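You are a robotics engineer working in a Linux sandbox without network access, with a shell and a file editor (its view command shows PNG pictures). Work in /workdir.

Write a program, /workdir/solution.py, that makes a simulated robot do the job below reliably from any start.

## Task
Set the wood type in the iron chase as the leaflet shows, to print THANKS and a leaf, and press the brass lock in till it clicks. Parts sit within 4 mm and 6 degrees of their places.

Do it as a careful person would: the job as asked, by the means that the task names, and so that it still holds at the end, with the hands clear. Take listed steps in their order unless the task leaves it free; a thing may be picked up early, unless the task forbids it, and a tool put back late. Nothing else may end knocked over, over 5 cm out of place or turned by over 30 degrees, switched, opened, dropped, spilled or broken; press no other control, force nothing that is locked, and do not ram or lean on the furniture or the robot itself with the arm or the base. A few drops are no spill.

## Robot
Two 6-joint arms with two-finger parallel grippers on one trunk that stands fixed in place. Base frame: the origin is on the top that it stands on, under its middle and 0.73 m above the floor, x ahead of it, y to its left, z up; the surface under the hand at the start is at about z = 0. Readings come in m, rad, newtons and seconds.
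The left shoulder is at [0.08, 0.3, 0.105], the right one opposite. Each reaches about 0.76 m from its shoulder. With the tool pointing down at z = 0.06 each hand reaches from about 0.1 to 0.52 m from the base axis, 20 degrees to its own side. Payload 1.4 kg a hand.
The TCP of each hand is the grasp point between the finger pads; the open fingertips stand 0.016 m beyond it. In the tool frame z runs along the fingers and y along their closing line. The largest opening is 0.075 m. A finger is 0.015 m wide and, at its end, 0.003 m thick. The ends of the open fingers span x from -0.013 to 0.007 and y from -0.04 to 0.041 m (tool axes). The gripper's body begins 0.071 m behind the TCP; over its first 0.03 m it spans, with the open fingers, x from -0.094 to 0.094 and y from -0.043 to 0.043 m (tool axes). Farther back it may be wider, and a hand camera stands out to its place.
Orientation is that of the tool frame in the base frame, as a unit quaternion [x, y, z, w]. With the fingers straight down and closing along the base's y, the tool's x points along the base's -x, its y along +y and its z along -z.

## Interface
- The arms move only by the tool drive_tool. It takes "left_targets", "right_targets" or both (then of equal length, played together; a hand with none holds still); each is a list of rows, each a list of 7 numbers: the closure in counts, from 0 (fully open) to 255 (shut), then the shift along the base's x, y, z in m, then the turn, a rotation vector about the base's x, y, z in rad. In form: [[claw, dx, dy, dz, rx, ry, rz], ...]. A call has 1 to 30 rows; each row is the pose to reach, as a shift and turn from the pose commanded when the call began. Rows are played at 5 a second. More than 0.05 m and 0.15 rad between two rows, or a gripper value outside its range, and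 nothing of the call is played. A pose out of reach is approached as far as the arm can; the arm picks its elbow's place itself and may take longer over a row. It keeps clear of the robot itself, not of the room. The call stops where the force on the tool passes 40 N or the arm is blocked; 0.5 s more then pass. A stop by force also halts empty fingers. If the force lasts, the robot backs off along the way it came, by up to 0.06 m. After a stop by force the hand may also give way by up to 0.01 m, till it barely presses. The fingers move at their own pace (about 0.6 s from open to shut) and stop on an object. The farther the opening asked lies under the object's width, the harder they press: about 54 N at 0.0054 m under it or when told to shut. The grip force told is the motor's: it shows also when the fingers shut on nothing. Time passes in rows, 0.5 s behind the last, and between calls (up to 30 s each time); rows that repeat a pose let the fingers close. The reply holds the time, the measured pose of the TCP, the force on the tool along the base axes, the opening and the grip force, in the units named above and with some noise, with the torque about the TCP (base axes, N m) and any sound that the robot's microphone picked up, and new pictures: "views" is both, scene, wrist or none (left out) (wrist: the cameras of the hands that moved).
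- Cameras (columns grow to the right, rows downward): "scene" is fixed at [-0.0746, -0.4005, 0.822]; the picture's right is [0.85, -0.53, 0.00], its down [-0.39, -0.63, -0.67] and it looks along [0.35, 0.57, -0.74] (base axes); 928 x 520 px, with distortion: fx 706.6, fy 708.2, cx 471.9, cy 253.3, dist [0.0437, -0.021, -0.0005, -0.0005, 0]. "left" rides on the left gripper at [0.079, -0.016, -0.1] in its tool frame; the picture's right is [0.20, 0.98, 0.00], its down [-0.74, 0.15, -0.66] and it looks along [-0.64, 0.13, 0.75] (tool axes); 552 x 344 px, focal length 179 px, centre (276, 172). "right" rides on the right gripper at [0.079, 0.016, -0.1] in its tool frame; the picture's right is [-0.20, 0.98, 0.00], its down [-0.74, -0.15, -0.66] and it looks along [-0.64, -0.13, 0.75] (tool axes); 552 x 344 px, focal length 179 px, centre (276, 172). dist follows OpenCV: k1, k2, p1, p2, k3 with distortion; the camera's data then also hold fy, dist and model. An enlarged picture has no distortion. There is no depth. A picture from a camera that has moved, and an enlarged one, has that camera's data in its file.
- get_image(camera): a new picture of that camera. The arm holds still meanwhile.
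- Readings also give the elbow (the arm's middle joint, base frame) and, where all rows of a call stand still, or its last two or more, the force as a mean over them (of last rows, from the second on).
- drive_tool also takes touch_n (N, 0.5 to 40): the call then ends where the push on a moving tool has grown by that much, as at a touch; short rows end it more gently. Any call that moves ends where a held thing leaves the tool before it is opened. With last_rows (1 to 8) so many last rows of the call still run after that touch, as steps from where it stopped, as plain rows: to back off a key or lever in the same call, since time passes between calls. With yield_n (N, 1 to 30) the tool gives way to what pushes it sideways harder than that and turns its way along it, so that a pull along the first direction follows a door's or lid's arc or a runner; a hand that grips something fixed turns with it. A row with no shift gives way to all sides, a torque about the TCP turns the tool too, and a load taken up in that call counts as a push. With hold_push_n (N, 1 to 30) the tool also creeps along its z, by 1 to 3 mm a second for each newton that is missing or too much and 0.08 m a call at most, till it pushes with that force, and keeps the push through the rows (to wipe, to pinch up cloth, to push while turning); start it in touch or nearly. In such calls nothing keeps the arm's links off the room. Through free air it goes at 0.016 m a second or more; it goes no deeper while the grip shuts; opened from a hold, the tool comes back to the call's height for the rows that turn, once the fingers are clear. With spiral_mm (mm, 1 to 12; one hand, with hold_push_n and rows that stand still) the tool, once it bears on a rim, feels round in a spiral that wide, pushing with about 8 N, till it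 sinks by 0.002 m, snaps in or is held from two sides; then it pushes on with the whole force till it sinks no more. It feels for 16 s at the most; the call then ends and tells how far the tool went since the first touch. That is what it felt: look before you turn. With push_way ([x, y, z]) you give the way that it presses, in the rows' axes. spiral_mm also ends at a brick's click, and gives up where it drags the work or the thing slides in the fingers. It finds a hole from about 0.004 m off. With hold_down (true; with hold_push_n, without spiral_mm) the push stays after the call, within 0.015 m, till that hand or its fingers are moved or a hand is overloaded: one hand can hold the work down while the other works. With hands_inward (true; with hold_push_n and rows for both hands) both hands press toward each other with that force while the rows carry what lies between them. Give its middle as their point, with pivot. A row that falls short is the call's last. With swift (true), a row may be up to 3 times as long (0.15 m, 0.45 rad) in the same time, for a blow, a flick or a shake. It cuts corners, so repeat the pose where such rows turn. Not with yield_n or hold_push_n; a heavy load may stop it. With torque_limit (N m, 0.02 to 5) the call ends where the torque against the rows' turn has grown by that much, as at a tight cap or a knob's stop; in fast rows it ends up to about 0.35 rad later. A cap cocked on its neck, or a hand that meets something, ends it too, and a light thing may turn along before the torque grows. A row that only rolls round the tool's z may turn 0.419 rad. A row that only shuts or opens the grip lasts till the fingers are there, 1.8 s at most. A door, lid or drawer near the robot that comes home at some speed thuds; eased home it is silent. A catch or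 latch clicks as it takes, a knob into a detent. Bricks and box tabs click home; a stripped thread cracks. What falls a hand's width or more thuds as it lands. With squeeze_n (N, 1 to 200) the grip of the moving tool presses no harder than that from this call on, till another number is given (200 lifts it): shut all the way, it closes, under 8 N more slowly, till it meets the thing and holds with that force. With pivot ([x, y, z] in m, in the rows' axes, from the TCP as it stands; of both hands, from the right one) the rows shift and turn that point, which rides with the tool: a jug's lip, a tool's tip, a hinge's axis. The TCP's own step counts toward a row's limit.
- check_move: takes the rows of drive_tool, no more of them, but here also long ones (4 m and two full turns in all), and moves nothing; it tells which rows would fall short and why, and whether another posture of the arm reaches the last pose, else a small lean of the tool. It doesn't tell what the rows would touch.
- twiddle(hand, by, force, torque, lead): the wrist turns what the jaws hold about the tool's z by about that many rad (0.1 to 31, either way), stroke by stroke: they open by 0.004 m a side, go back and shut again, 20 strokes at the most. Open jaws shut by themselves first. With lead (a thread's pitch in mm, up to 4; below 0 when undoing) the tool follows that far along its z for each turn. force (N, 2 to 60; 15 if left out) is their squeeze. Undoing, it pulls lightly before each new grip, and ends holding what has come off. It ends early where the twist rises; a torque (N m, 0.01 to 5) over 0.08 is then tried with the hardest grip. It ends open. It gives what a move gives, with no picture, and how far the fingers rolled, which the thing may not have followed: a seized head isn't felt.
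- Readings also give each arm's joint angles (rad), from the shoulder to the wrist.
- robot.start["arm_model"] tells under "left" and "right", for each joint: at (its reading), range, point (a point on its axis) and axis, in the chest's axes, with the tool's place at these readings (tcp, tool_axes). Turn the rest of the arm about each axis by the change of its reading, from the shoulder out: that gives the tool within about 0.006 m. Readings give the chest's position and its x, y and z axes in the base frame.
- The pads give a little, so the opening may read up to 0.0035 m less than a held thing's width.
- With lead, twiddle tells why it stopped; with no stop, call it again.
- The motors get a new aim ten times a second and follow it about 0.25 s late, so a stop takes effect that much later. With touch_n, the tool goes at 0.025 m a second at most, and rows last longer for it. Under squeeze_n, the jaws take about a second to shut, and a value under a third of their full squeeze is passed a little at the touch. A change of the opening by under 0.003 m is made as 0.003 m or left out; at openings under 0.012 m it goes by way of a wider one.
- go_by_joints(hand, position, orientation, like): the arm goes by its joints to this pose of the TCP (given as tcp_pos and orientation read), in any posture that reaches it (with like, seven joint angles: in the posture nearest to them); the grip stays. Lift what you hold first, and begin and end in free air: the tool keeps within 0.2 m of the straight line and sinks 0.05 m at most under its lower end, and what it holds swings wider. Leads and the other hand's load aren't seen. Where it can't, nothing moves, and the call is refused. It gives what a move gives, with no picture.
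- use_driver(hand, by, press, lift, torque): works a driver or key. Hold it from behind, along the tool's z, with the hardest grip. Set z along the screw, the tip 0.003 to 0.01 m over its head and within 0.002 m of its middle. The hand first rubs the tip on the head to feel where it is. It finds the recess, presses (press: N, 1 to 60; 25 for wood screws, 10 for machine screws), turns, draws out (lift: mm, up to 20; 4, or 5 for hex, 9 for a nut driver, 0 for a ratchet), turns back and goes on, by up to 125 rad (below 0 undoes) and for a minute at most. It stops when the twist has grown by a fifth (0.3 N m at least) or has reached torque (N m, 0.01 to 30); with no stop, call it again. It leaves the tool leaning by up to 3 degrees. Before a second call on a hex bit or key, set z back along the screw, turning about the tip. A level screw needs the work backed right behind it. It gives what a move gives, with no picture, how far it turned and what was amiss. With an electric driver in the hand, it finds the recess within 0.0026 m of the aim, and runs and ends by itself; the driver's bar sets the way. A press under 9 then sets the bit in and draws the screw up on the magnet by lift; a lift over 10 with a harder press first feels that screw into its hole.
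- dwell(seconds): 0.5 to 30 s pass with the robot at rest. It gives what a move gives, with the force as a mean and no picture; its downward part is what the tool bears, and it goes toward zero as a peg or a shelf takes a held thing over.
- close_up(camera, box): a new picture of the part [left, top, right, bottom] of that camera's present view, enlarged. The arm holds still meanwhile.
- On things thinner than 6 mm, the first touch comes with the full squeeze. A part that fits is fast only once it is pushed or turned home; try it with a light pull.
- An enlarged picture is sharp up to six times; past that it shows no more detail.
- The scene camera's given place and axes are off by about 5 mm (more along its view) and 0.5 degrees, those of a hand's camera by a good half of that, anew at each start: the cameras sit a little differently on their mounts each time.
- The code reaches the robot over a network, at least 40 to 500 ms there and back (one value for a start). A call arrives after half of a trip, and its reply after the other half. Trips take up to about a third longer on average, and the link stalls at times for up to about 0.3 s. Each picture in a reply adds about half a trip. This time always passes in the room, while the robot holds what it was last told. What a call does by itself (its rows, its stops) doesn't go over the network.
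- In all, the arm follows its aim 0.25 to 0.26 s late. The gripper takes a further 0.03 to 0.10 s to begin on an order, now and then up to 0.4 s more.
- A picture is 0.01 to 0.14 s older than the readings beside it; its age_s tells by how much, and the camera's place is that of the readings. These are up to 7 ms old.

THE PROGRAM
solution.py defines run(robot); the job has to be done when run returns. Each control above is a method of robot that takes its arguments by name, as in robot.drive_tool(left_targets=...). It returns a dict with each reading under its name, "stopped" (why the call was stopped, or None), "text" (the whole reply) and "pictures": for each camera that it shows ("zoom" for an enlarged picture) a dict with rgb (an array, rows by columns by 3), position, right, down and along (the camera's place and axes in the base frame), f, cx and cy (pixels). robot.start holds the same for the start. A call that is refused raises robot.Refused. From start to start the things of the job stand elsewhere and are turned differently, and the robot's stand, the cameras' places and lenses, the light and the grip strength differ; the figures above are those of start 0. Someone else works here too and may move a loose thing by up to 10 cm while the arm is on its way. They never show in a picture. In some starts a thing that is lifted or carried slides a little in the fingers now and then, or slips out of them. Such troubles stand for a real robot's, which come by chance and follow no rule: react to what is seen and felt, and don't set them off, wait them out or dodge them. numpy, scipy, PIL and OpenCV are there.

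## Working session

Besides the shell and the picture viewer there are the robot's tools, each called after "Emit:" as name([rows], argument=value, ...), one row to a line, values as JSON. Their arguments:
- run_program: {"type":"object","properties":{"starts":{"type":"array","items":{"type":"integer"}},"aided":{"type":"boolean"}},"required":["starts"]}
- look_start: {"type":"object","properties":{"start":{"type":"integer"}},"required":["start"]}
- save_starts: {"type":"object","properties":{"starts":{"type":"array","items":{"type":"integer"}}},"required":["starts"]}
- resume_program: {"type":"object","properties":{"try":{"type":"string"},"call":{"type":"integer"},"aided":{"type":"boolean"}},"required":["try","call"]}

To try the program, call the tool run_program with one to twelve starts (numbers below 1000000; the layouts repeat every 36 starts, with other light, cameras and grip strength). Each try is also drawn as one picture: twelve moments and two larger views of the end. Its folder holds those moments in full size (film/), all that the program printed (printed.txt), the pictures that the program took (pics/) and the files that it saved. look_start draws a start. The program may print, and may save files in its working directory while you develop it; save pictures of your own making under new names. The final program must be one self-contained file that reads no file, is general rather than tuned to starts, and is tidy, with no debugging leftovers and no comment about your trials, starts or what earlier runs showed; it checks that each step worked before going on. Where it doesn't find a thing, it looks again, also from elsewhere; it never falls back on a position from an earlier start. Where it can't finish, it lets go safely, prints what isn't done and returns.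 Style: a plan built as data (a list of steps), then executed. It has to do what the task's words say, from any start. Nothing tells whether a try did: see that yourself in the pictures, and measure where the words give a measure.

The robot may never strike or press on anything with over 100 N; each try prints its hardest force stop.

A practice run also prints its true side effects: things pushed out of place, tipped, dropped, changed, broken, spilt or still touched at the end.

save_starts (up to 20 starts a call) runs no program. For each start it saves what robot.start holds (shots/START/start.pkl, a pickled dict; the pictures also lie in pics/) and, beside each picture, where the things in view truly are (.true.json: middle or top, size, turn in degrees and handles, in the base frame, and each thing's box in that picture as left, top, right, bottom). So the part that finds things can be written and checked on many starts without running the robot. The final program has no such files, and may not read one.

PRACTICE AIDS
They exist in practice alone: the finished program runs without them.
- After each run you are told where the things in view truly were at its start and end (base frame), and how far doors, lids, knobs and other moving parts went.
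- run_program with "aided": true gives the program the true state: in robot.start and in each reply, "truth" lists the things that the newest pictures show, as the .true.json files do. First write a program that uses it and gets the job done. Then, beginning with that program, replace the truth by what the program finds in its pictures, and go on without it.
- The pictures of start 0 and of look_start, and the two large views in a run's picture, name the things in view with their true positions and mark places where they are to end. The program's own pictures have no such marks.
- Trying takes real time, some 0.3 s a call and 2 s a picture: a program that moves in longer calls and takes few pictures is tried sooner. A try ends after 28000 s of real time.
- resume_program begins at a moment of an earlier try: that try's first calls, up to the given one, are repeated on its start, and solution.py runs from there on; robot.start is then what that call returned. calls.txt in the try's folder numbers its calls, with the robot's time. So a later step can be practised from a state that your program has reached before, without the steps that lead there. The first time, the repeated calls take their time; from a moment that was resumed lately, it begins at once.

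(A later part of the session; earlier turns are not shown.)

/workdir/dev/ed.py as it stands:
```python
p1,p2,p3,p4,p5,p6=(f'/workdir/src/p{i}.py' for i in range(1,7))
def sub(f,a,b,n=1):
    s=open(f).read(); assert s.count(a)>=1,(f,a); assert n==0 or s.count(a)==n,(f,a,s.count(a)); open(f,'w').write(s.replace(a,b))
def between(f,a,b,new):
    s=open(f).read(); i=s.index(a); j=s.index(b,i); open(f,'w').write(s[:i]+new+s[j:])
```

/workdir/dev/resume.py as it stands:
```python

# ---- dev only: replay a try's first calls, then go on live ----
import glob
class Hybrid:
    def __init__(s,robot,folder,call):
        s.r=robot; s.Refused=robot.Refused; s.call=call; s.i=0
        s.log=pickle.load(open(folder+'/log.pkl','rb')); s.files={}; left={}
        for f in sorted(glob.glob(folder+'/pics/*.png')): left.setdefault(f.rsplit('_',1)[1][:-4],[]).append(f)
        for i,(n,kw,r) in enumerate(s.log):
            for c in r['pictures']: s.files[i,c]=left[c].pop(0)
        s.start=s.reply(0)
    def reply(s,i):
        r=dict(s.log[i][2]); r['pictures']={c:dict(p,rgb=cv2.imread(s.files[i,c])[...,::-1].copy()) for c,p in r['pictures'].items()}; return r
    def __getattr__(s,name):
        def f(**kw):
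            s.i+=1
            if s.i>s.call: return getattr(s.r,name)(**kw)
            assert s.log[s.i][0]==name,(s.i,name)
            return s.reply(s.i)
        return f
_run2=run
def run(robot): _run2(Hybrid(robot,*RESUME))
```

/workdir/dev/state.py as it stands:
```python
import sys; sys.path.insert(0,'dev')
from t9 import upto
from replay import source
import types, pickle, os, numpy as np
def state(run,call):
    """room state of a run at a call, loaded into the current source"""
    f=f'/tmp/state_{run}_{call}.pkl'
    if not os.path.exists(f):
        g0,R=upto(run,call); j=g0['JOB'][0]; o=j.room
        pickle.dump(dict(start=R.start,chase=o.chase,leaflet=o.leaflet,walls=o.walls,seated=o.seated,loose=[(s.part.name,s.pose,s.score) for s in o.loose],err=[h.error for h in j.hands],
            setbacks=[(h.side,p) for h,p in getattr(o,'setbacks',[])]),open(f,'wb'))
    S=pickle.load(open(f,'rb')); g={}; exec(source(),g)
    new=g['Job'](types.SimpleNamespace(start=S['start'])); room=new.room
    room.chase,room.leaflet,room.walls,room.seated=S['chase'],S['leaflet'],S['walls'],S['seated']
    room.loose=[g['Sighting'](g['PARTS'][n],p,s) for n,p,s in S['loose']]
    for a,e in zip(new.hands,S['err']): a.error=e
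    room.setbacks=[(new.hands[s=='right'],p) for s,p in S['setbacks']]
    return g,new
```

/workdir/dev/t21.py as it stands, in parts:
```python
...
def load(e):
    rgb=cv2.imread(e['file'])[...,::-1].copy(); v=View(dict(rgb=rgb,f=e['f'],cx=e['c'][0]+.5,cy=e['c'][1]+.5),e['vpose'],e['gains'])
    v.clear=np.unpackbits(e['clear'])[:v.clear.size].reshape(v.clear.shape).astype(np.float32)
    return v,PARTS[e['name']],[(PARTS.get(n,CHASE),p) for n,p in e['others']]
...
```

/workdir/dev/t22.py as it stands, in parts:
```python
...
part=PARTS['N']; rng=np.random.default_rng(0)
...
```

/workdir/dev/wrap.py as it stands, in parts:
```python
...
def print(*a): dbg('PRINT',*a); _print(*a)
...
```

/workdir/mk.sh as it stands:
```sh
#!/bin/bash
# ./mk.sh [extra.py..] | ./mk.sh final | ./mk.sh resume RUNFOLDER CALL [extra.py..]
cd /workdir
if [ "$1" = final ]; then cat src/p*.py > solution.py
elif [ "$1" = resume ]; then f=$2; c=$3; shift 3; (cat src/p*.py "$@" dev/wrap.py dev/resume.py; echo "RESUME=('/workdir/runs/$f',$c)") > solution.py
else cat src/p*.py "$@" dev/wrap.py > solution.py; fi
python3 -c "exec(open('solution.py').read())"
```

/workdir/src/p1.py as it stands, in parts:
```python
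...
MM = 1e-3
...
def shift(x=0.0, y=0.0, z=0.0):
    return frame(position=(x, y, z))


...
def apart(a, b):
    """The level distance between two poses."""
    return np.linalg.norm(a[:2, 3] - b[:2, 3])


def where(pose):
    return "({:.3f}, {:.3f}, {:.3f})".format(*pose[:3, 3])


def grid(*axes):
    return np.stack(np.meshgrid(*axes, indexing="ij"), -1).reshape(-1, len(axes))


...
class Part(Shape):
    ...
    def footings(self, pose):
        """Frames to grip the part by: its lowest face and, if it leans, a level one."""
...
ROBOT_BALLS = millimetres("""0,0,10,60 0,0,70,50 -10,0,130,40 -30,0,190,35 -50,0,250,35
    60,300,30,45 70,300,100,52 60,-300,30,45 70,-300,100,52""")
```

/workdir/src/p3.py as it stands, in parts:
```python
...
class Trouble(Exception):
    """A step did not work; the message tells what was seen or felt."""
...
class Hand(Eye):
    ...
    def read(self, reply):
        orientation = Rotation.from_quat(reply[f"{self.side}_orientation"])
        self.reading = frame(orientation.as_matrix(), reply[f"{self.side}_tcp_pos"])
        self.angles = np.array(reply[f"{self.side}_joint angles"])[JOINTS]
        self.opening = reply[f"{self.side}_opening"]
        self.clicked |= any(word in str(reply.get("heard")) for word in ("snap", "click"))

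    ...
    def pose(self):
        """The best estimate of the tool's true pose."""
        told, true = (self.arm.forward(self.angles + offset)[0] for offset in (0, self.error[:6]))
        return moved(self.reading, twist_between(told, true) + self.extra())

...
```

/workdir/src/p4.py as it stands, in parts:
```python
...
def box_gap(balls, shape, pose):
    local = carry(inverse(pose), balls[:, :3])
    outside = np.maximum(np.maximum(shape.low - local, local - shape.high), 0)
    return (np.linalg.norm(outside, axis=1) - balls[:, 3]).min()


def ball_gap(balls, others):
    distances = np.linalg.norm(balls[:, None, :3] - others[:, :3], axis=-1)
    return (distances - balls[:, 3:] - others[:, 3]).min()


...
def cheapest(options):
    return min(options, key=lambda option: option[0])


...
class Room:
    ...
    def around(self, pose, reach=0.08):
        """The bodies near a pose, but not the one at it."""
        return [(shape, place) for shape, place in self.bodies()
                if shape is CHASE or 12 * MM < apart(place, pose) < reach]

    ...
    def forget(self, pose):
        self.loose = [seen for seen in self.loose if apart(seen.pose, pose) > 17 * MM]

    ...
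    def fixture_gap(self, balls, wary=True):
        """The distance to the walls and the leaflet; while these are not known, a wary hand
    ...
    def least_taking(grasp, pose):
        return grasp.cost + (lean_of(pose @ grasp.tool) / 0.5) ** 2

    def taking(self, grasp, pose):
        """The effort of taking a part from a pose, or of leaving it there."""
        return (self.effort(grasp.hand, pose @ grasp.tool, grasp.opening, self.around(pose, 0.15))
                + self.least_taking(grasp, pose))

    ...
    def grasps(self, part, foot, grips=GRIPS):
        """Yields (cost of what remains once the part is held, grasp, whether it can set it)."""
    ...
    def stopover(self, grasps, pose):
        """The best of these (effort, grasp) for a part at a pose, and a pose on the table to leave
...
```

```bash
cd /workdir && cat > /tmp/e.py <<'E'
exec(open('/workdir/dev/ed.py').read())
between(p4,'''    def plan(self, part, pose, aside=False):''','''    def stopover(self''','''    def best_ways(self, ways, pose):
        """The cheapest few of these ways to take a part from a pose, the taking counted in."""
        options = [(np.inf, None, False)]
        for remains, grasp, direct in sorted(ways, key=lambda w: w[0] + self.least_taking(w[1], pose)):
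            if remains + self.least_taking(grasp, pose) < cheapest(options)[0] + 1:
                options.append((remains + self.taking(grasp, pose), grasp, direct))
        return sorted((option for option in options if option[0] < np.inf), key=lambda o: o[0])[:3]

    def plan(self, part, pose, aside=False):
        """How to take a part, and where to leave it on the way (None: it goes into the chase)."""
        ways = [way for foot in part.footings(pose) for way in self.grasps(part, foot)]
        options = [option for hand in self.hands
                   for option in self.best_ways([way for way in ways if way[1].hand is hand], pose)]
        options.sort(key=lambda option: option[0])
        if not options:
            self.forget(pose)
            raise Trouble(f"no hand has room to take the {part.name} at {where(pose)}")
        if options[0][2] and not aside:
            return options[0][1], None
        try:
            return self.stopover([(self.taking(grasp, pose), grasp) for _, grasp, _ in options], pose)
        except Trouble:
            self.setbacks += [(grasp.hand, pose @ grasp.tool) for _, grasp, _ in options]
            raise

    def free_spots(self, pose):
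        """Places with room around them to leave the part now at a pose, nearest first."""
        bodies, balls = self.around(pose, 1.0), np.array([*ROBOT_BALLS, *self.clutter])
        right, left = sorted([pose[1, 3], self.chase[1, 3]])
        spots = []
        for x, y in grid(np.arange(0.15, 0.45, 0.025), np.arange(right - 0.25, left + 0.3, 0.025)):
            ball = np.array([[x, y, 10 * MM, 0]])
            gaps = [box_gap(ball, *body) for body in bodies]
            if min(*gaps, self.fixture_gap(ball) - 25 * MM, ball_gap(ball, balls)) > 42 * MM:
                spots.append(shift(x, y))
        return sorted(((3 * apart(spot, pose) + 3 * apart(spot, self.chase), spot) for spot in spots),
                      key=lambda entry: entry[0])

''')
E
python3 /tmp/e.py; ./mk.sh; cat dev/t22.py; python3 - <<'E'
import glob,json,pickle,numpy as np
seen={}
for f in sorted(glob.glob('/workdir/runs/02[3568]_*/log.pkl')):
    n=int(f.split('start')[1].split('/')[0])%36
    if n in seen: continue
    L=pickle.load(open(f,'rb')); T={}
    for l in L:
        for t in l[2].get('truth') or []: T.setdefault(t['name'],t)
    seen[n]=T
for n,T in sorted(seen.items()):
    c=np.array(T['iron chase']['centre'][:2]); P=np.array([t['centre'][:2] for k,t in T.items() if 'block' in k or 'lock' in k])
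    lf=T.get('thanks type leaflet')
    print(n,c,'rel x',(P-c)[:,0].min().round(2),(P-c)[:,0].max().round(2),'y',(P-c)[:,1].min().round(2),(P-c)[:,1].max().round(2),'dmax',np.linalg.norm(P-c,axis=1).max().round(2),'foot',np.linalg.norm(P-[.062,.3],axis=1).min().round(3),'mast',np.linalg.norm(P,axis=1).min().round(3), lf and (np.array(lf['centre'][:2])-c).round(2))
E
```

```text
import sys; sys.path.insert(0,'dev')
from state import *
import glob,json,time
g,j=state("020_start0",163); globals().update(g); room=j.room
for h in j.hands: h.error=np.zeros(14)
room.loose=[];room.seated={};room.setbacks=[]; room.leaflet=None; room.walls={}
room.fixture_gap=lambda b,w=True:1.0
room.chase=shift(0.34,0.9)@turn(z=-np.pi/2)
part=PARTS['N']; rng=np.random.default_rng(0)
G=[Grasp(h,part,part.feet[0],q,p,gr) for h in j.hands for q in range(4) for p in PITCHES for gr in GRIPS[:4]]
pts=[]
for f in glob.glob('runs/*/log.pkl'):
    try: L=pickle.load(open(f,'rb'))
    except Exception: continue
    if 'inject' in open(f.replace('log.pkl','solution.py')).read(): continue
    first={}
    for n,kw,r in L[:]:
        for t in r.get('truth') or []:
            if ('block' in t['name'] or 'lock' in t['name']) and t['centre'][2]<0.0125: first.setdefault((t['name'],round(t['centre'][0],2),round(t['centre'][1],2)),t['centre'])
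    pts+=list(first.values())
pts=np.unique(np.round(pts,2),axis=0)
im=np.full((700,1300,3),255,np.uint8); P=lambda x,y:(int((0.8-y)*1000),int((0.62-x)*1000))
for x,y in grid(np.arange(0.0,0.6,0.025),np.arange(-0.3,0.76,0.025)):
    if min(np.hypot(x,y)-0.07,np.hypot(x-.062,y-.3)-0.05,np.hypot(x-.062,y+.3)-0.05)<0: continue
    pose=shift(x,y)@turn(z=rng.uniform(0,6.3)); best=np.inf
    for gr in sorted(G,key=lambda gr:room.least_taking(gr,pose)):
        if room.least_taking(gr,pose)>best or best<3: break
        best=min(best,room.taking(gr,pose))
    cv2.circle(im,P(x,y),11,(0,0,255) if best==np.inf else (0,180,255) if best>6 else (160,255,255) if best>3 else (190,240,190),-1)
for p in pts: cv2.circle(im,P(*p[:2]),3,(0,0,0),-1)
for y in np.arange(-0.3,0.8,0.1): cv2.putText(im,f'{y:.1f}',P(-0.04,y+.015),0,.5,(0,0,0))
for x in np.arange(0,0.61,0.1): cv2.putText(im,f'{x:.1f}',P(x,-0.35),0,.5,(0,0,0))
cv2.imwrite('m.png',im)
0 [0.34 0.11] rel x -0.11 0.09 y -0.21 0.25 dmax 0.25 foot 0.203 mast 0.245 [ 0.23 -0.03]
1 [0.29 0.11] rel x -0.22 0.1 y -0.16 0.25 dmax 0.25 foot 0.159 mast 0.108 [ 0.24 -0.01]
2 [0.34 0.21] rel x -0.14 0.13 y -0.26 0.2 dmax 0.29 foot 0.167 mast 0.218 [0.25 0.  ]
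3 [0.34 0.26] rel x -0.17 0.07 y -0.27 0.26 dmax 0.27 foot 0.187 mast 0.315 [0.24 0.09]
4 [0.29 0.11] rel x -0.22 0.09 y -0.24 0.26 dmax 0.31 foot 0.23 mast 0.125 [ 0.24 -0.02]
5 [0.34 0.11] rel x -0.24 0.08 y -0.19 0.29 dmax 0.29 foot 0.163 mast 0.171 [0.23 0.01]
6 [0.34 0.16] rel x -0.19 0.09 y -0.22 0.16 dmax 0.24 foot 0.199 mast 0.175 [0.21 0.11]
7 [0.34 0.11] rel x -0.16 0.17 y -0.32 0.23 dmax 0.35 foot 0.178 mast 0.223 [0.2  0.06]
8 [0.29 0.21] rel x -0.11 0.1 y -0.29 0.21 dmax 0.29 foot 0.141 mast 0.241 [ 0.24 -0.06]
9 [0.34 0.16] rel x -0.18 0.08 y -0.11 0.24 dmax 0.25 foot 0.104 mast 0.222 [ 0.22 -0.03]
10 [0.29 0.51] rel x -0.23 0.08 y -0.28 0.14 dmax 0.31 foot 0.082 mast 0.282 [ 0.25 -0.02]
11 [0.29 0.11] rel x -0.13 0.1 y -0.24 0.25 dmax 0.26 foot 0.118 mast 0.206 [0.26 0.05]
12 [0.34 0.21] rel x -0.22 0.01 y -0.21 0.23 dmax 0.31 foot 0.155 mast 0.124 [0.2  0.04]
13 [0.34 0.26] rel x -0.18 0.08 y -0.17 0.26 dmax 0.27 foot 0.113 mast 0.291 [0.25 0.02]
14 [0.34 0.16] rel x -0.2 0.04 y -0.26 0.21 dmax 0.33 foot 0.185 mast 0.169 [ 0.26 -0.03]
15 [0.34 0.16] rel x -0.23 0.01 y -0.23 0.15 dmax 0.25 foot 0.158 mast 0.152 [ 0.21 -0.04]
16 [0.34 0.11] rel x -0.24 0.05 y -0.27 0.27 dmax 0.28 foot 0.154 mast 0.144 [0.2  0.02]
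17 [0.34 0.11] rel x -0.17 0.07 y -0.24 0.22 dmax 0.29 foot 0.117 mast 0.197 [0.24 0.04]
18 [0.34 0.16] rel x -0.18 0.05 y -0.23 0.24 dmax 0.29 foot 0.178 mast 0.178 [0.23 0.05]
19 [0.34 0.11] rel x -0.2 0.17 y -0.27 0.21 dmax 0.3 foot 0.184 mast 0.156 [ 0.23 -0.04]
```

```bash
cd /workdir && ls && awk 'length>100 {print FILENAME": "FNR}' src/p*.py && wc -l src/p*.py
```

```text
bak
dev
lay.py
m.png
m1.png
m2.png
m3.png
mk.sh
mont.py
pics
runs
shots
solution.py
src
start0
src/p4.py: 244
src/p4.py: 261
src/p4.py: 276
   352 src/p1.py
   458 src/p2.py
   370 src/p3.py
   357 src/p4.py
   323 src/p5.py
   424 src/p6.py
  2284 total
```

```bash
cd /workdir && cat src/p4*.py
```

```text
# ---------------------------------------------------------------------------------------------
# The room, and planning in it
# ---------------------------------------------------------------------------------------------

EASY, ALLOWED = 1.0, 2.3    # the strain of a pose with some margin left, and with none
PITCHES = np.array([0, 15, -15, 30, -30, 38, -45]) * DEG
GRIP_GAP = 8 * MM           # between each open finger and the part
# Ways to grip: that gap, the fingertips below the part's top and off its middle, and the cost.
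GRIPS = [(gap * MM, depth * MM, aside * MM, cost) for gap, depth, aside, cost in [
    (8, 12.3, 0, 0), (4, 12.3, 0, 1.5), (8, 9.5, 0, 1.5), (4, 9.5, 0, 3), (4, 12.3, 5, 3),
    (4, 12.3, -5, 3), (4, 7.5, 0, 5), (4, 7.5, 5, 6), (4, 7.5, -5, 6)]]


def box_gap(balls, shape, pose):
    local = carry(inverse(pose), balls[:, :3])
    outside = np.maximum(np.maximum(shape.low - local, local - shape.high), 0)
    return (np.linalg.norm(outside, axis=1) - balls[:, 3]).min()


def ball_gap(balls, others):
    distances = np.linalg.norm(balls[:, None, :3] - others[:, :3], axis=-1)
    return (distances - balls[:, 3:] - others[:, 3]).min()


def leaflet_gap(balls, foot):
    x, y, z = carry(inverse(foot), balls[:, :3]).T
    face = z * np.sin(LEAFLET_LEAN) - x * np.cos(LEAFLET_LEAN)
    front = np.max([face, -x, x - 0.2, z - LEAFLET_SLANT * np.cos(LEAFLET_LEAN)], axis=0)
    side = np.abs(y) - LEAFLET_HALF_WIDTH
    gap = np.where((front > 0) & (side > 0), np.hypot(front, side), np.maximum(front, side))
    return (gap - balls[:, 3]).min() - 9 * MM


def penalty(value, least, enough):
    """0 from `enough` up, 1 at `least`, and steeply more below that."""
    return (max(0.0, enough - value) / (enough - least)) ** 3


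def lean_of(tool):
    return np.arccos(np.clip(-tool[2, 2], -1, 1))


def cheapest(options):
    return min(options, key=lambda option: option[0])


class Grasp:
    """A way for a hand to hold a part that stands on `foot`, a frame given in the part's own."""

    def __init__(self, hand, part, foot, quarter, pitch=0.0, grip=GRIPS[0]):
        self.hand, self.part, self.foot = hand, part, foot
        self.gap, self.depth, aside, self.cost = grip
        height = np.abs(foot[:3, 2]) @ part.size
        pinch = shift(aside, 0, height - self.depth + 5 * MM + 5 * MM * abs(np.sin(pitch)))
        # The tool's pose in the part's frame.
        self.tool = (foot @ turn(z=quarter * np.pi / 2) @ pinch @ DOWN @ turn(y=pitch)
                     @ shift(z=5 * MM - TIP))
        self.axis = np.abs(self.tool[:3, 1]).argmax()      # the part's axis between the fingers
        self.width, self.span = part.size[self.axis], np.abs(self.tool[:3, 1]) @ part.size
        self.opening = self.span + 2 * self.gap
        self.cost += 3 * (self.span > self.width + 2 * MM)

    def gripped(self, held, width):
        """A part's pose in the tool frame once the fingers have closed on it to a width.  They
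        centre it, and they square it unless it is caught cornerwise."""
        x, _, z = carry(held, self.part.middle)
        axis = held[:3, self.axis] * np.sign(held[1, self.axis])
        spin = cross(axis, (0, 1, 0)) / np.sinc(np.arccos(min(axis[1], 1)) / np.pi)
        squared = width < self.width + 3.5 * MM
        return (shift(x, 0, z) @ turn(*spin * squared) @ frame(held[:3, :3])
                @ shift(*-self.part.middle))

    def parting(self):
        """The most upright face that the part can be left on, and its pose as it is let go over
        the origin: as nearly on that face as the hand can lean with its fingertips level."""
        feet = [foot for foot in self.part.feet if lean_of(inverse(foot) @ self.tool) < 62 * DEG]
        foot = max(feet, key=lambda foot: foot[2, 2])
        yaw, lean = heading(inverse(foot) @ self.tool)
        across = turn(z=yaw)[:3, 1]
        lean = across * np.clip(lean @ across, -36 * DEG, 36 * DEG)
        pose = tool_pose((0, 0, 0), yaw, lean) @ inverse(self.tool)
        return foot, shift(*-carry(pose, self.part.middle)[:2], -self.part.lowest(pose)) @ pose


class Room:
    """What has been seen of the things on the table."""

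    def __init__(self, hands):
        self.hands = hands
        self.chase = self.leaflet = None
        self.walls = {}         # by the side of the chase: a pose whose x points into the wall
        self.loose = []         # sightings of the parts that lie about
        self.seated = {}        # the poses of the parts in the chase, in their order
        self.clutter = []       # balls around other things
        self.setbacks = []      # (hand, pose) that could not be reached or gave no grip
        self.robot_balls = {}   # for each hand the rest of the robot, with the other arm at home
        for hand, other in (hands, hands[::-1]):
            resting = other.balls(other.home, WIDEST, other.angles_for(other.home))
            self.robot_balls[hand] = np.vstack([ROBOT_BALLS, *resting])

    def bodies(self):
        """The chase and the parts, as (shape, pose)."""
        return ([(CHASE, self.chase)] * (self.chase is not None)
                + [(PARTS[name], pose) for name, pose in self.seated.items()]
                + [(seen.part, seen.pose) for seen in self.loose])

    def around(self, pose, reach=0.08):
        """The bodies near a pose, but not the one at it."""
        return [(shape, place) for shape, place in self.bodies()
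                if shape is CHASE or 12 * MM < apart(place, pose) < reach]

    def unset(self):
        return [part for name, part in PARTS.items() if name not in self.seated]

    def note(self, seen):
        self.forget(seen.pose)
        self.loose.append(seen)

    def forget(self, pose):
        self.loose = [seen for seen in self.loose if apart(seen.pose, pose) > 17 * MM]

    def unseat(self, name):
        """Counts a part in the chase as a loose one again."""
        self.note(Sighting(PARTS[name], self.seated.pop(name), 1.0))

    def find(self, part):
        return max((seen for seen in self.loose if seen.part is part),
                   key=lambda seen: seen.score, default=None)

    def slot(self, part):
        """Where a part belongs: the lock on its pin, a piece of type against the row so far."""
        before = itertools.takewhile(lambda name: name != part.name, self.seated)
        along = -POCKET[0] + sum(PARTS[name].width for name in before) + part.width / 2
        return self.chase @ shift(PIN[0] if part.name == "lock" else along, 0, FLOOR)

    def over_chase(self, point):
        return box_gap(np.r_[point[:2], 0, 0][None], CHASE, self.chase) < 14 * MM

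    def sunk(self, part, pose):
        """How deep a part at this pose would stick in the chase."""
        points = carry(inverse(self.chase) @ pose, part.points)
        pocket, iron = ((np.abs(points[:, :2]) < half).all(1)
                        for half in (POCKET + 2.5 * MM, FRAME - 2.5 * MM))
        return (np.where(pocket, FLOOR, RIM) - points[:, 2])[iron].max(initial=0)

    def could_rest(self, part, pose):
        """Whether a part at this pose lies flat on the table, or else touches a known thing."""
        balls = np.insert(carry(pose, part.points), 3, 6 * MM, axis=1)
        return part.lies_flat(pose) or any(box_gap(balls, *body) < 0 for body in self.around(pose))

    def on_table(self, point):
        """Whether a part could lie there."""
        ball = np.r_[point, 0][None]
        near = self.chase is None or np.linalg.norm(point[:2] - self.chase[:2, 3]) < 0.56
        return near and point[0] > -0.04 and min(ball_gap(ball, ROBOT_BALLS),
                                                 self.fixture_gap(ball, False) + 9 * MM) > 0

    def fixture_gap(self, balls, wary=True):
        """The distance to the walls and the leaflet; while these are not known, a wary hand
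        keeps within the space where the arms stood at the start."""
        gaps = [((wall[:3, 3] - balls[:, :3]) @ wall[:3, 0] - balls[:, 3]).min()
                for wall in self.walls.values()]
        if self.leaflet is not None:
            gaps.append(leaflet_gap(balls, self.leaflet))
        elif wary:
            ahead = balls[:, 0] + balls[:, 3] - np.maximum(0, balls[:, 2] - 0.05) / 2
            gaps.append(0.43 - ahead.max())
        if self.chase is None and wary:
            gaps.append(0.46 - (np.abs(balls[:, 1]) + balls[:, 3]).max())
        return min(gaps, default=1.0)

    # -- poses --

    def strain(self, hand, pose, opening, bodies=()):
        """How badly a pose of a hand strains its joints' limits and its distance from things."""
        angles = hand.angles_for(pose) if abs(hand.arm.roll(pose)) < 2.3 else None
        if angles is None:
            return 1e4
        fingers, wrist, upper_arm = hand.balls(pose, opening, angles)
        balls = np.vstack([fingers, wrist])
        own = np.vstack([self.robot_balls[hand] + np.r_[hand.error[6:8], 0, 0], upper_arm])
        near = min((box_gap(balls, shape, place) + 4 * MM * (shape is CHASE)     # it may be touched
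                    for shape, place in bodies), default=1)
        return (penalty(hand.leeway(angles), 0.05, 0.2)
                + penalty(self.fixture_gap(balls), 8 * MM, 35 * MM)
                + penalty(ball_gap(balls, own), 5 * MM, 30 * MM)
                + penalty((wrist[:, 2] - wrist[:, 3]).min(), 18 * MM, 30 * MM)
                + penalty((fingers[:, 2] - fingers[:, 3]).min(), 0, 4 * MM)
                + penalty(near, 2 * MM, 7 * MM))

    def effort(self, hand, tool, opening, bodies=()):
        """The cost of coming down on a pose from above; infinite if the strain is too much."""
        strain = self.strain(hand, tool, opening, bodies)
        if strain < ALLOWED:
            strain = max(strain, self.strain(hand, raised(tool, TRAVEL - 10 * MM), opening))
        if strain >= ALLOWED:
            return np.inf
        return strain + 8 * max(0, strain - EASY) + sum(
            4 * np.exp(-(apart(pose, tool) / 0.02) ** 2 - (angle_between(pose, tool) / 0.22) ** 2)
            for other, pose in self.setbacks if other is hand)

    @staticmethod
    def least_taking(grasp, pose):
        return grasp.cost + (lean_of(pose @ grasp.tool) / 0.5) ** 2

    def taking(self, grasp, pose):
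        """The effort of taking a part from a pose, or of leaving it there."""
        return (self.effort(grasp.hand, pose @ grasp.tool, grasp.opening, self.around(pose, 0.15))
                + self.least_taking(grasp, pose))

    def setting(self, grasp):
        """The least effort of setting a part in the chase with a grasp, and its pose there."""
        lean = lean_of(grasp.tool)
        if abs(grasp.tool[1, 1]) < 0.9 or lean > 16 * DEG:
            return np.inf, None
        options = []
        for slot in grasp.part.likenesses(self.slot(grasp.part)):
            tool = slot @ grasp.tool
            blind = tool[:3, 0] @ self.chase[:3, 0] > 0       # the load hides the row's end
            effort = self.effort(grasp.hand, tool, grasp.opening)
            options.append((effort + 0.1 * blind + 4 * lean, slot))
        return cheapest(options)

    # -- plans --

    def grasps(self, part, foot, grips=GRIPS):
        """Yields (cost of what remains once the part is held, grasp, whether it can set it)."""
        plain = min(self.setting(Grasp(hand, part, part.feet[0], quarter))[0]
                    for hand in self.hands for quarter in (0, 2))
        if plain == np.inf:
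            raise Trouble(f"no hand reaches the place of the {part.name} in the chase")
        for hand, quarter, pitch in itertools.product(self.hands, range(4), PITCHES):
            grasp = Grasp(hand, part, foot, quarter, pitch)
            direct, detour = self.setting(grasp)[0] - plain, 3 + 9 * (1 - grasp.parting()[0][2, 2])
            for grip in grips:
                grasp = Grasp(hand, part, foot, quarter, pitch, grip)
                yield min(direct, detour), grasp, direct < detour

    def best_ways(self, ways, pose):
        """The cheapest few of these ways to take a part from a pose, the taking counted in."""
        options = [(np.inf, None, False)]
        for remains, grasp, direct in sorted(ways, key=lambda w: w[0] + self.least_taking(w[1], pose)):
            if remains + self.least_taking(grasp, pose) < cheapest(options)[0] + 1:
                options.append((remains + self.taking(grasp, pose), grasp, direct))
        return sorted((option for option in options if option[0] < np.inf), key=lambda o: o[0])[:3]

    def plan(self, part, pose, aside=False):
        """How to take a part, and where to leave it on the way (None: it goes into the chase)."""
        ways = [way for foot in part.footings(pose) for way in self.grasps(part, foot)]
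        options = [option for hand in self.hands
                   for option in self.best_ways([way for way in ways if way[1].hand is hand], pose)]
        options.sort(key=lambda option: option[0])
        if not options:
            self.forget(pose)
            raise Trouble(f"no hand has room to take the {part.name} at {where(pose)}")
        if options[0][2] and not aside:
            return options[0][1], None
        try:
            return self.stopover([(self.taking(grasp, pose), grasp) for _, grasp, _ in options], pose)
        except Trouble:
            self.setbacks += [(grasp.hand, pose @ grasp.tool) for _, grasp, _ in options]
            raise

    def free_spots(self, pose):
        """Places with room around them to leave the part now at a pose, nearest first."""
        bodies, balls = self.around(pose, 1.0), np.array([*ROBOT_BALLS, *self.clutter])
        right, left = sorted([pose[1, 3], self.chase[1, 3]])
        spots = []
        for x, y in grid(np.arange(0.15, 0.45, 0.025), np.arange(right - 0.25, left + 0.3, 0.025)):
            ball = np.array([[x, y, 10 * MM, 0]])
            gaps = [box_gap(ball, *body) for body in bodies]
            if min(*gaps, self.fixture_gap(ball) - 25 * MM, ball_gap(ball, balls)) > 42 * MM:
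                spots.append(shift(x, y))
        return sorted(((3 * apart(spot, pose) + 3 * apart(spot, self.chase), spot) for spot in spots),
                      key=lambda entry: entry[0])

    def stopover(self, grasps, pose):
        """The best of these (effort, grasp) for a part at a pose, and a pose on the table to leave
        it with that grasp, from where it can be brought on its way to the chase."""
        best, spots = (np.inf, None, None), self.free_spots(pose)
        for effort, grasp in grasps:
            part, (foot, parting) = grasp.part, grasp.parting()
            stuck = 3 + 9 * (1 - foot[2, 2])
            onward = [(remains + self.least_taking(after, inverse(foot)), remains, after)
                      for remains, after, _ in self.grasps(part, foot, GRIPS[:1])
                      if remains < stuck]
            onward = sorted(onward, key=lambda way: way[0])[:6]
            least = effort + self.least_taking(grasp, parting)
            least += min([stuck] + [way[0] for way in onward])
            for (distance, spot), yaw in itertools.product(spots, np.arange(0, 360, 30) * DEG):
                if distance + least > best[0] - 0.15:
                    break
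                place = spot @ turn(z=yaw)
                cost = distance + effort + self.taking(grasp, place @ parting)
                if cost < best[0]:
                    cost += min([stuck + 6 + 20 * apart(spot, self.chase)]
                                + [remains + self.taking(after, place @ inverse(foot))
                                   for _, remains, after in onward])
                    best = cheapest([best, (cost, grasp, place @ parting)])
        if best[1] is None:
            raise Trouble(f"there is no free place to put the {grasps[0][1].part.name} down")
        return best[1:]

    def routes(self, hand, start, goal):
        """Yields ways from `start` to `goal`, the better first: poses swung about the arm's foot
        and drawn in more or less."""
        ends, others = [hand.polar(start), hand.polar(goal)], []
        for low, high in ((0, 1), (0.2, 0.36), (0.24, 0.3), (0.24, 0.24), (0.19, 0.19), (0.3, 0.3)):
            turning = [np.r_[end[0], np.clip(end[1], low, high), end[2:]] for end in ends]
            stops, poses = [ends[0], *turning, ends[1]], []
            for a, b in zip(stops, stops[1:]):
                change = np.abs(b - a)
                swing = abs(b[0] + b[3] - a[0] - a[3]) + change[0] / 2 + np.linalg.norm(change[4:])
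                length = np.linalg.norm(change[:3] * [max(a[1], b[1]), 1, 1])
                count = int(np.ceil(max(swing / 0.12, length / 0.032)))
                poses += [hand.from_polar(*(a + (b - a) * (i + 1) / count)) for i in range(count)]
            poses = [hand.lifted(pose) for pose in poses or [goal]]
            strains = [self.strain(hand, pose, hand.opening) for pose in [start, *poses[::-2]]]
            if max(strains) < min(max(strains[:2]) + 0.15, 1.5 * ALLOWED + 2 * strains[0]):
                yield poses
            elif max(strains) < 1.5 * ALLOWED + 2 * strains[0]:
                others.append((max(strains), poses))
        yield from (poses for _, poses in sorted(others, key=lambda other: other[0]))

    # -- where to look from --

    def lookouts(self, cells):
        """Poses for the hands to look about from, and for each which of these points it shows."""
        ways, shown = [], []
        stances = grid(np.arange(-90, 91, 15) * DEG, np.arange(0.15, 0.45, 0.07),
                       np.arange(-100, 101, 50) * DEG)
        for hand in self.hands:
            view, tool = hand.masked(hand.picture, WIDEST), hand.pose
            for bearing, reach, roll in stances:
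                pose = hand.from_polar(bearing, reach, LOOK_HIGH, roll)
                eye = (pose @ hand.mount)[:3, 3]
                pixels = view.project(carry(tool @ inverse(pose), cells))
                ranges = np.linalg.norm(cells - eye, axis=1)
                rays, toward = (cells - eye) / ranges[:, None], ROBOT_BALLS[:, :3] - eye
                along = np.minimum(rays @ toward.T, ranges[:, None])
                gaps = np.linalg.norm(toward - along[..., None] * rays[:, None], axis=-1)
                ways.append((hand, pose))
                shown.append(view.inside(pixels, 20) & (view.at(view.clear, pixels) > 0.5)
                             & (ranges < 0.36) & (gaps > ROBOT_BALLS[:, 3]).all(1))
        return ways, np.array(shown)

    def side_view(self, part, pose, way):
        """A hand and a pose for it to see a part from the direction `way`, or None."""
        camera = carry(pose, part.middle) * [1, 1, 0] + turn(z=way)[:3, :3] @ (0.12, 0, 0.09)
        for hand in sorted(self.hands, key=lambda hand: np.linalg.norm(hand.arm.base - camera)):
            for yaw in way + np.pi + np.array([0, 35, -35, 65, -65]) * DEG:
                tool = tool_pose(camera + turn(z=yaw)[:3, :3] @ (0.08, 0, 0), yaw)
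                if self.strain(hand, tool, WIDEST) < EASY:
                    return hand, tool
        return None
```

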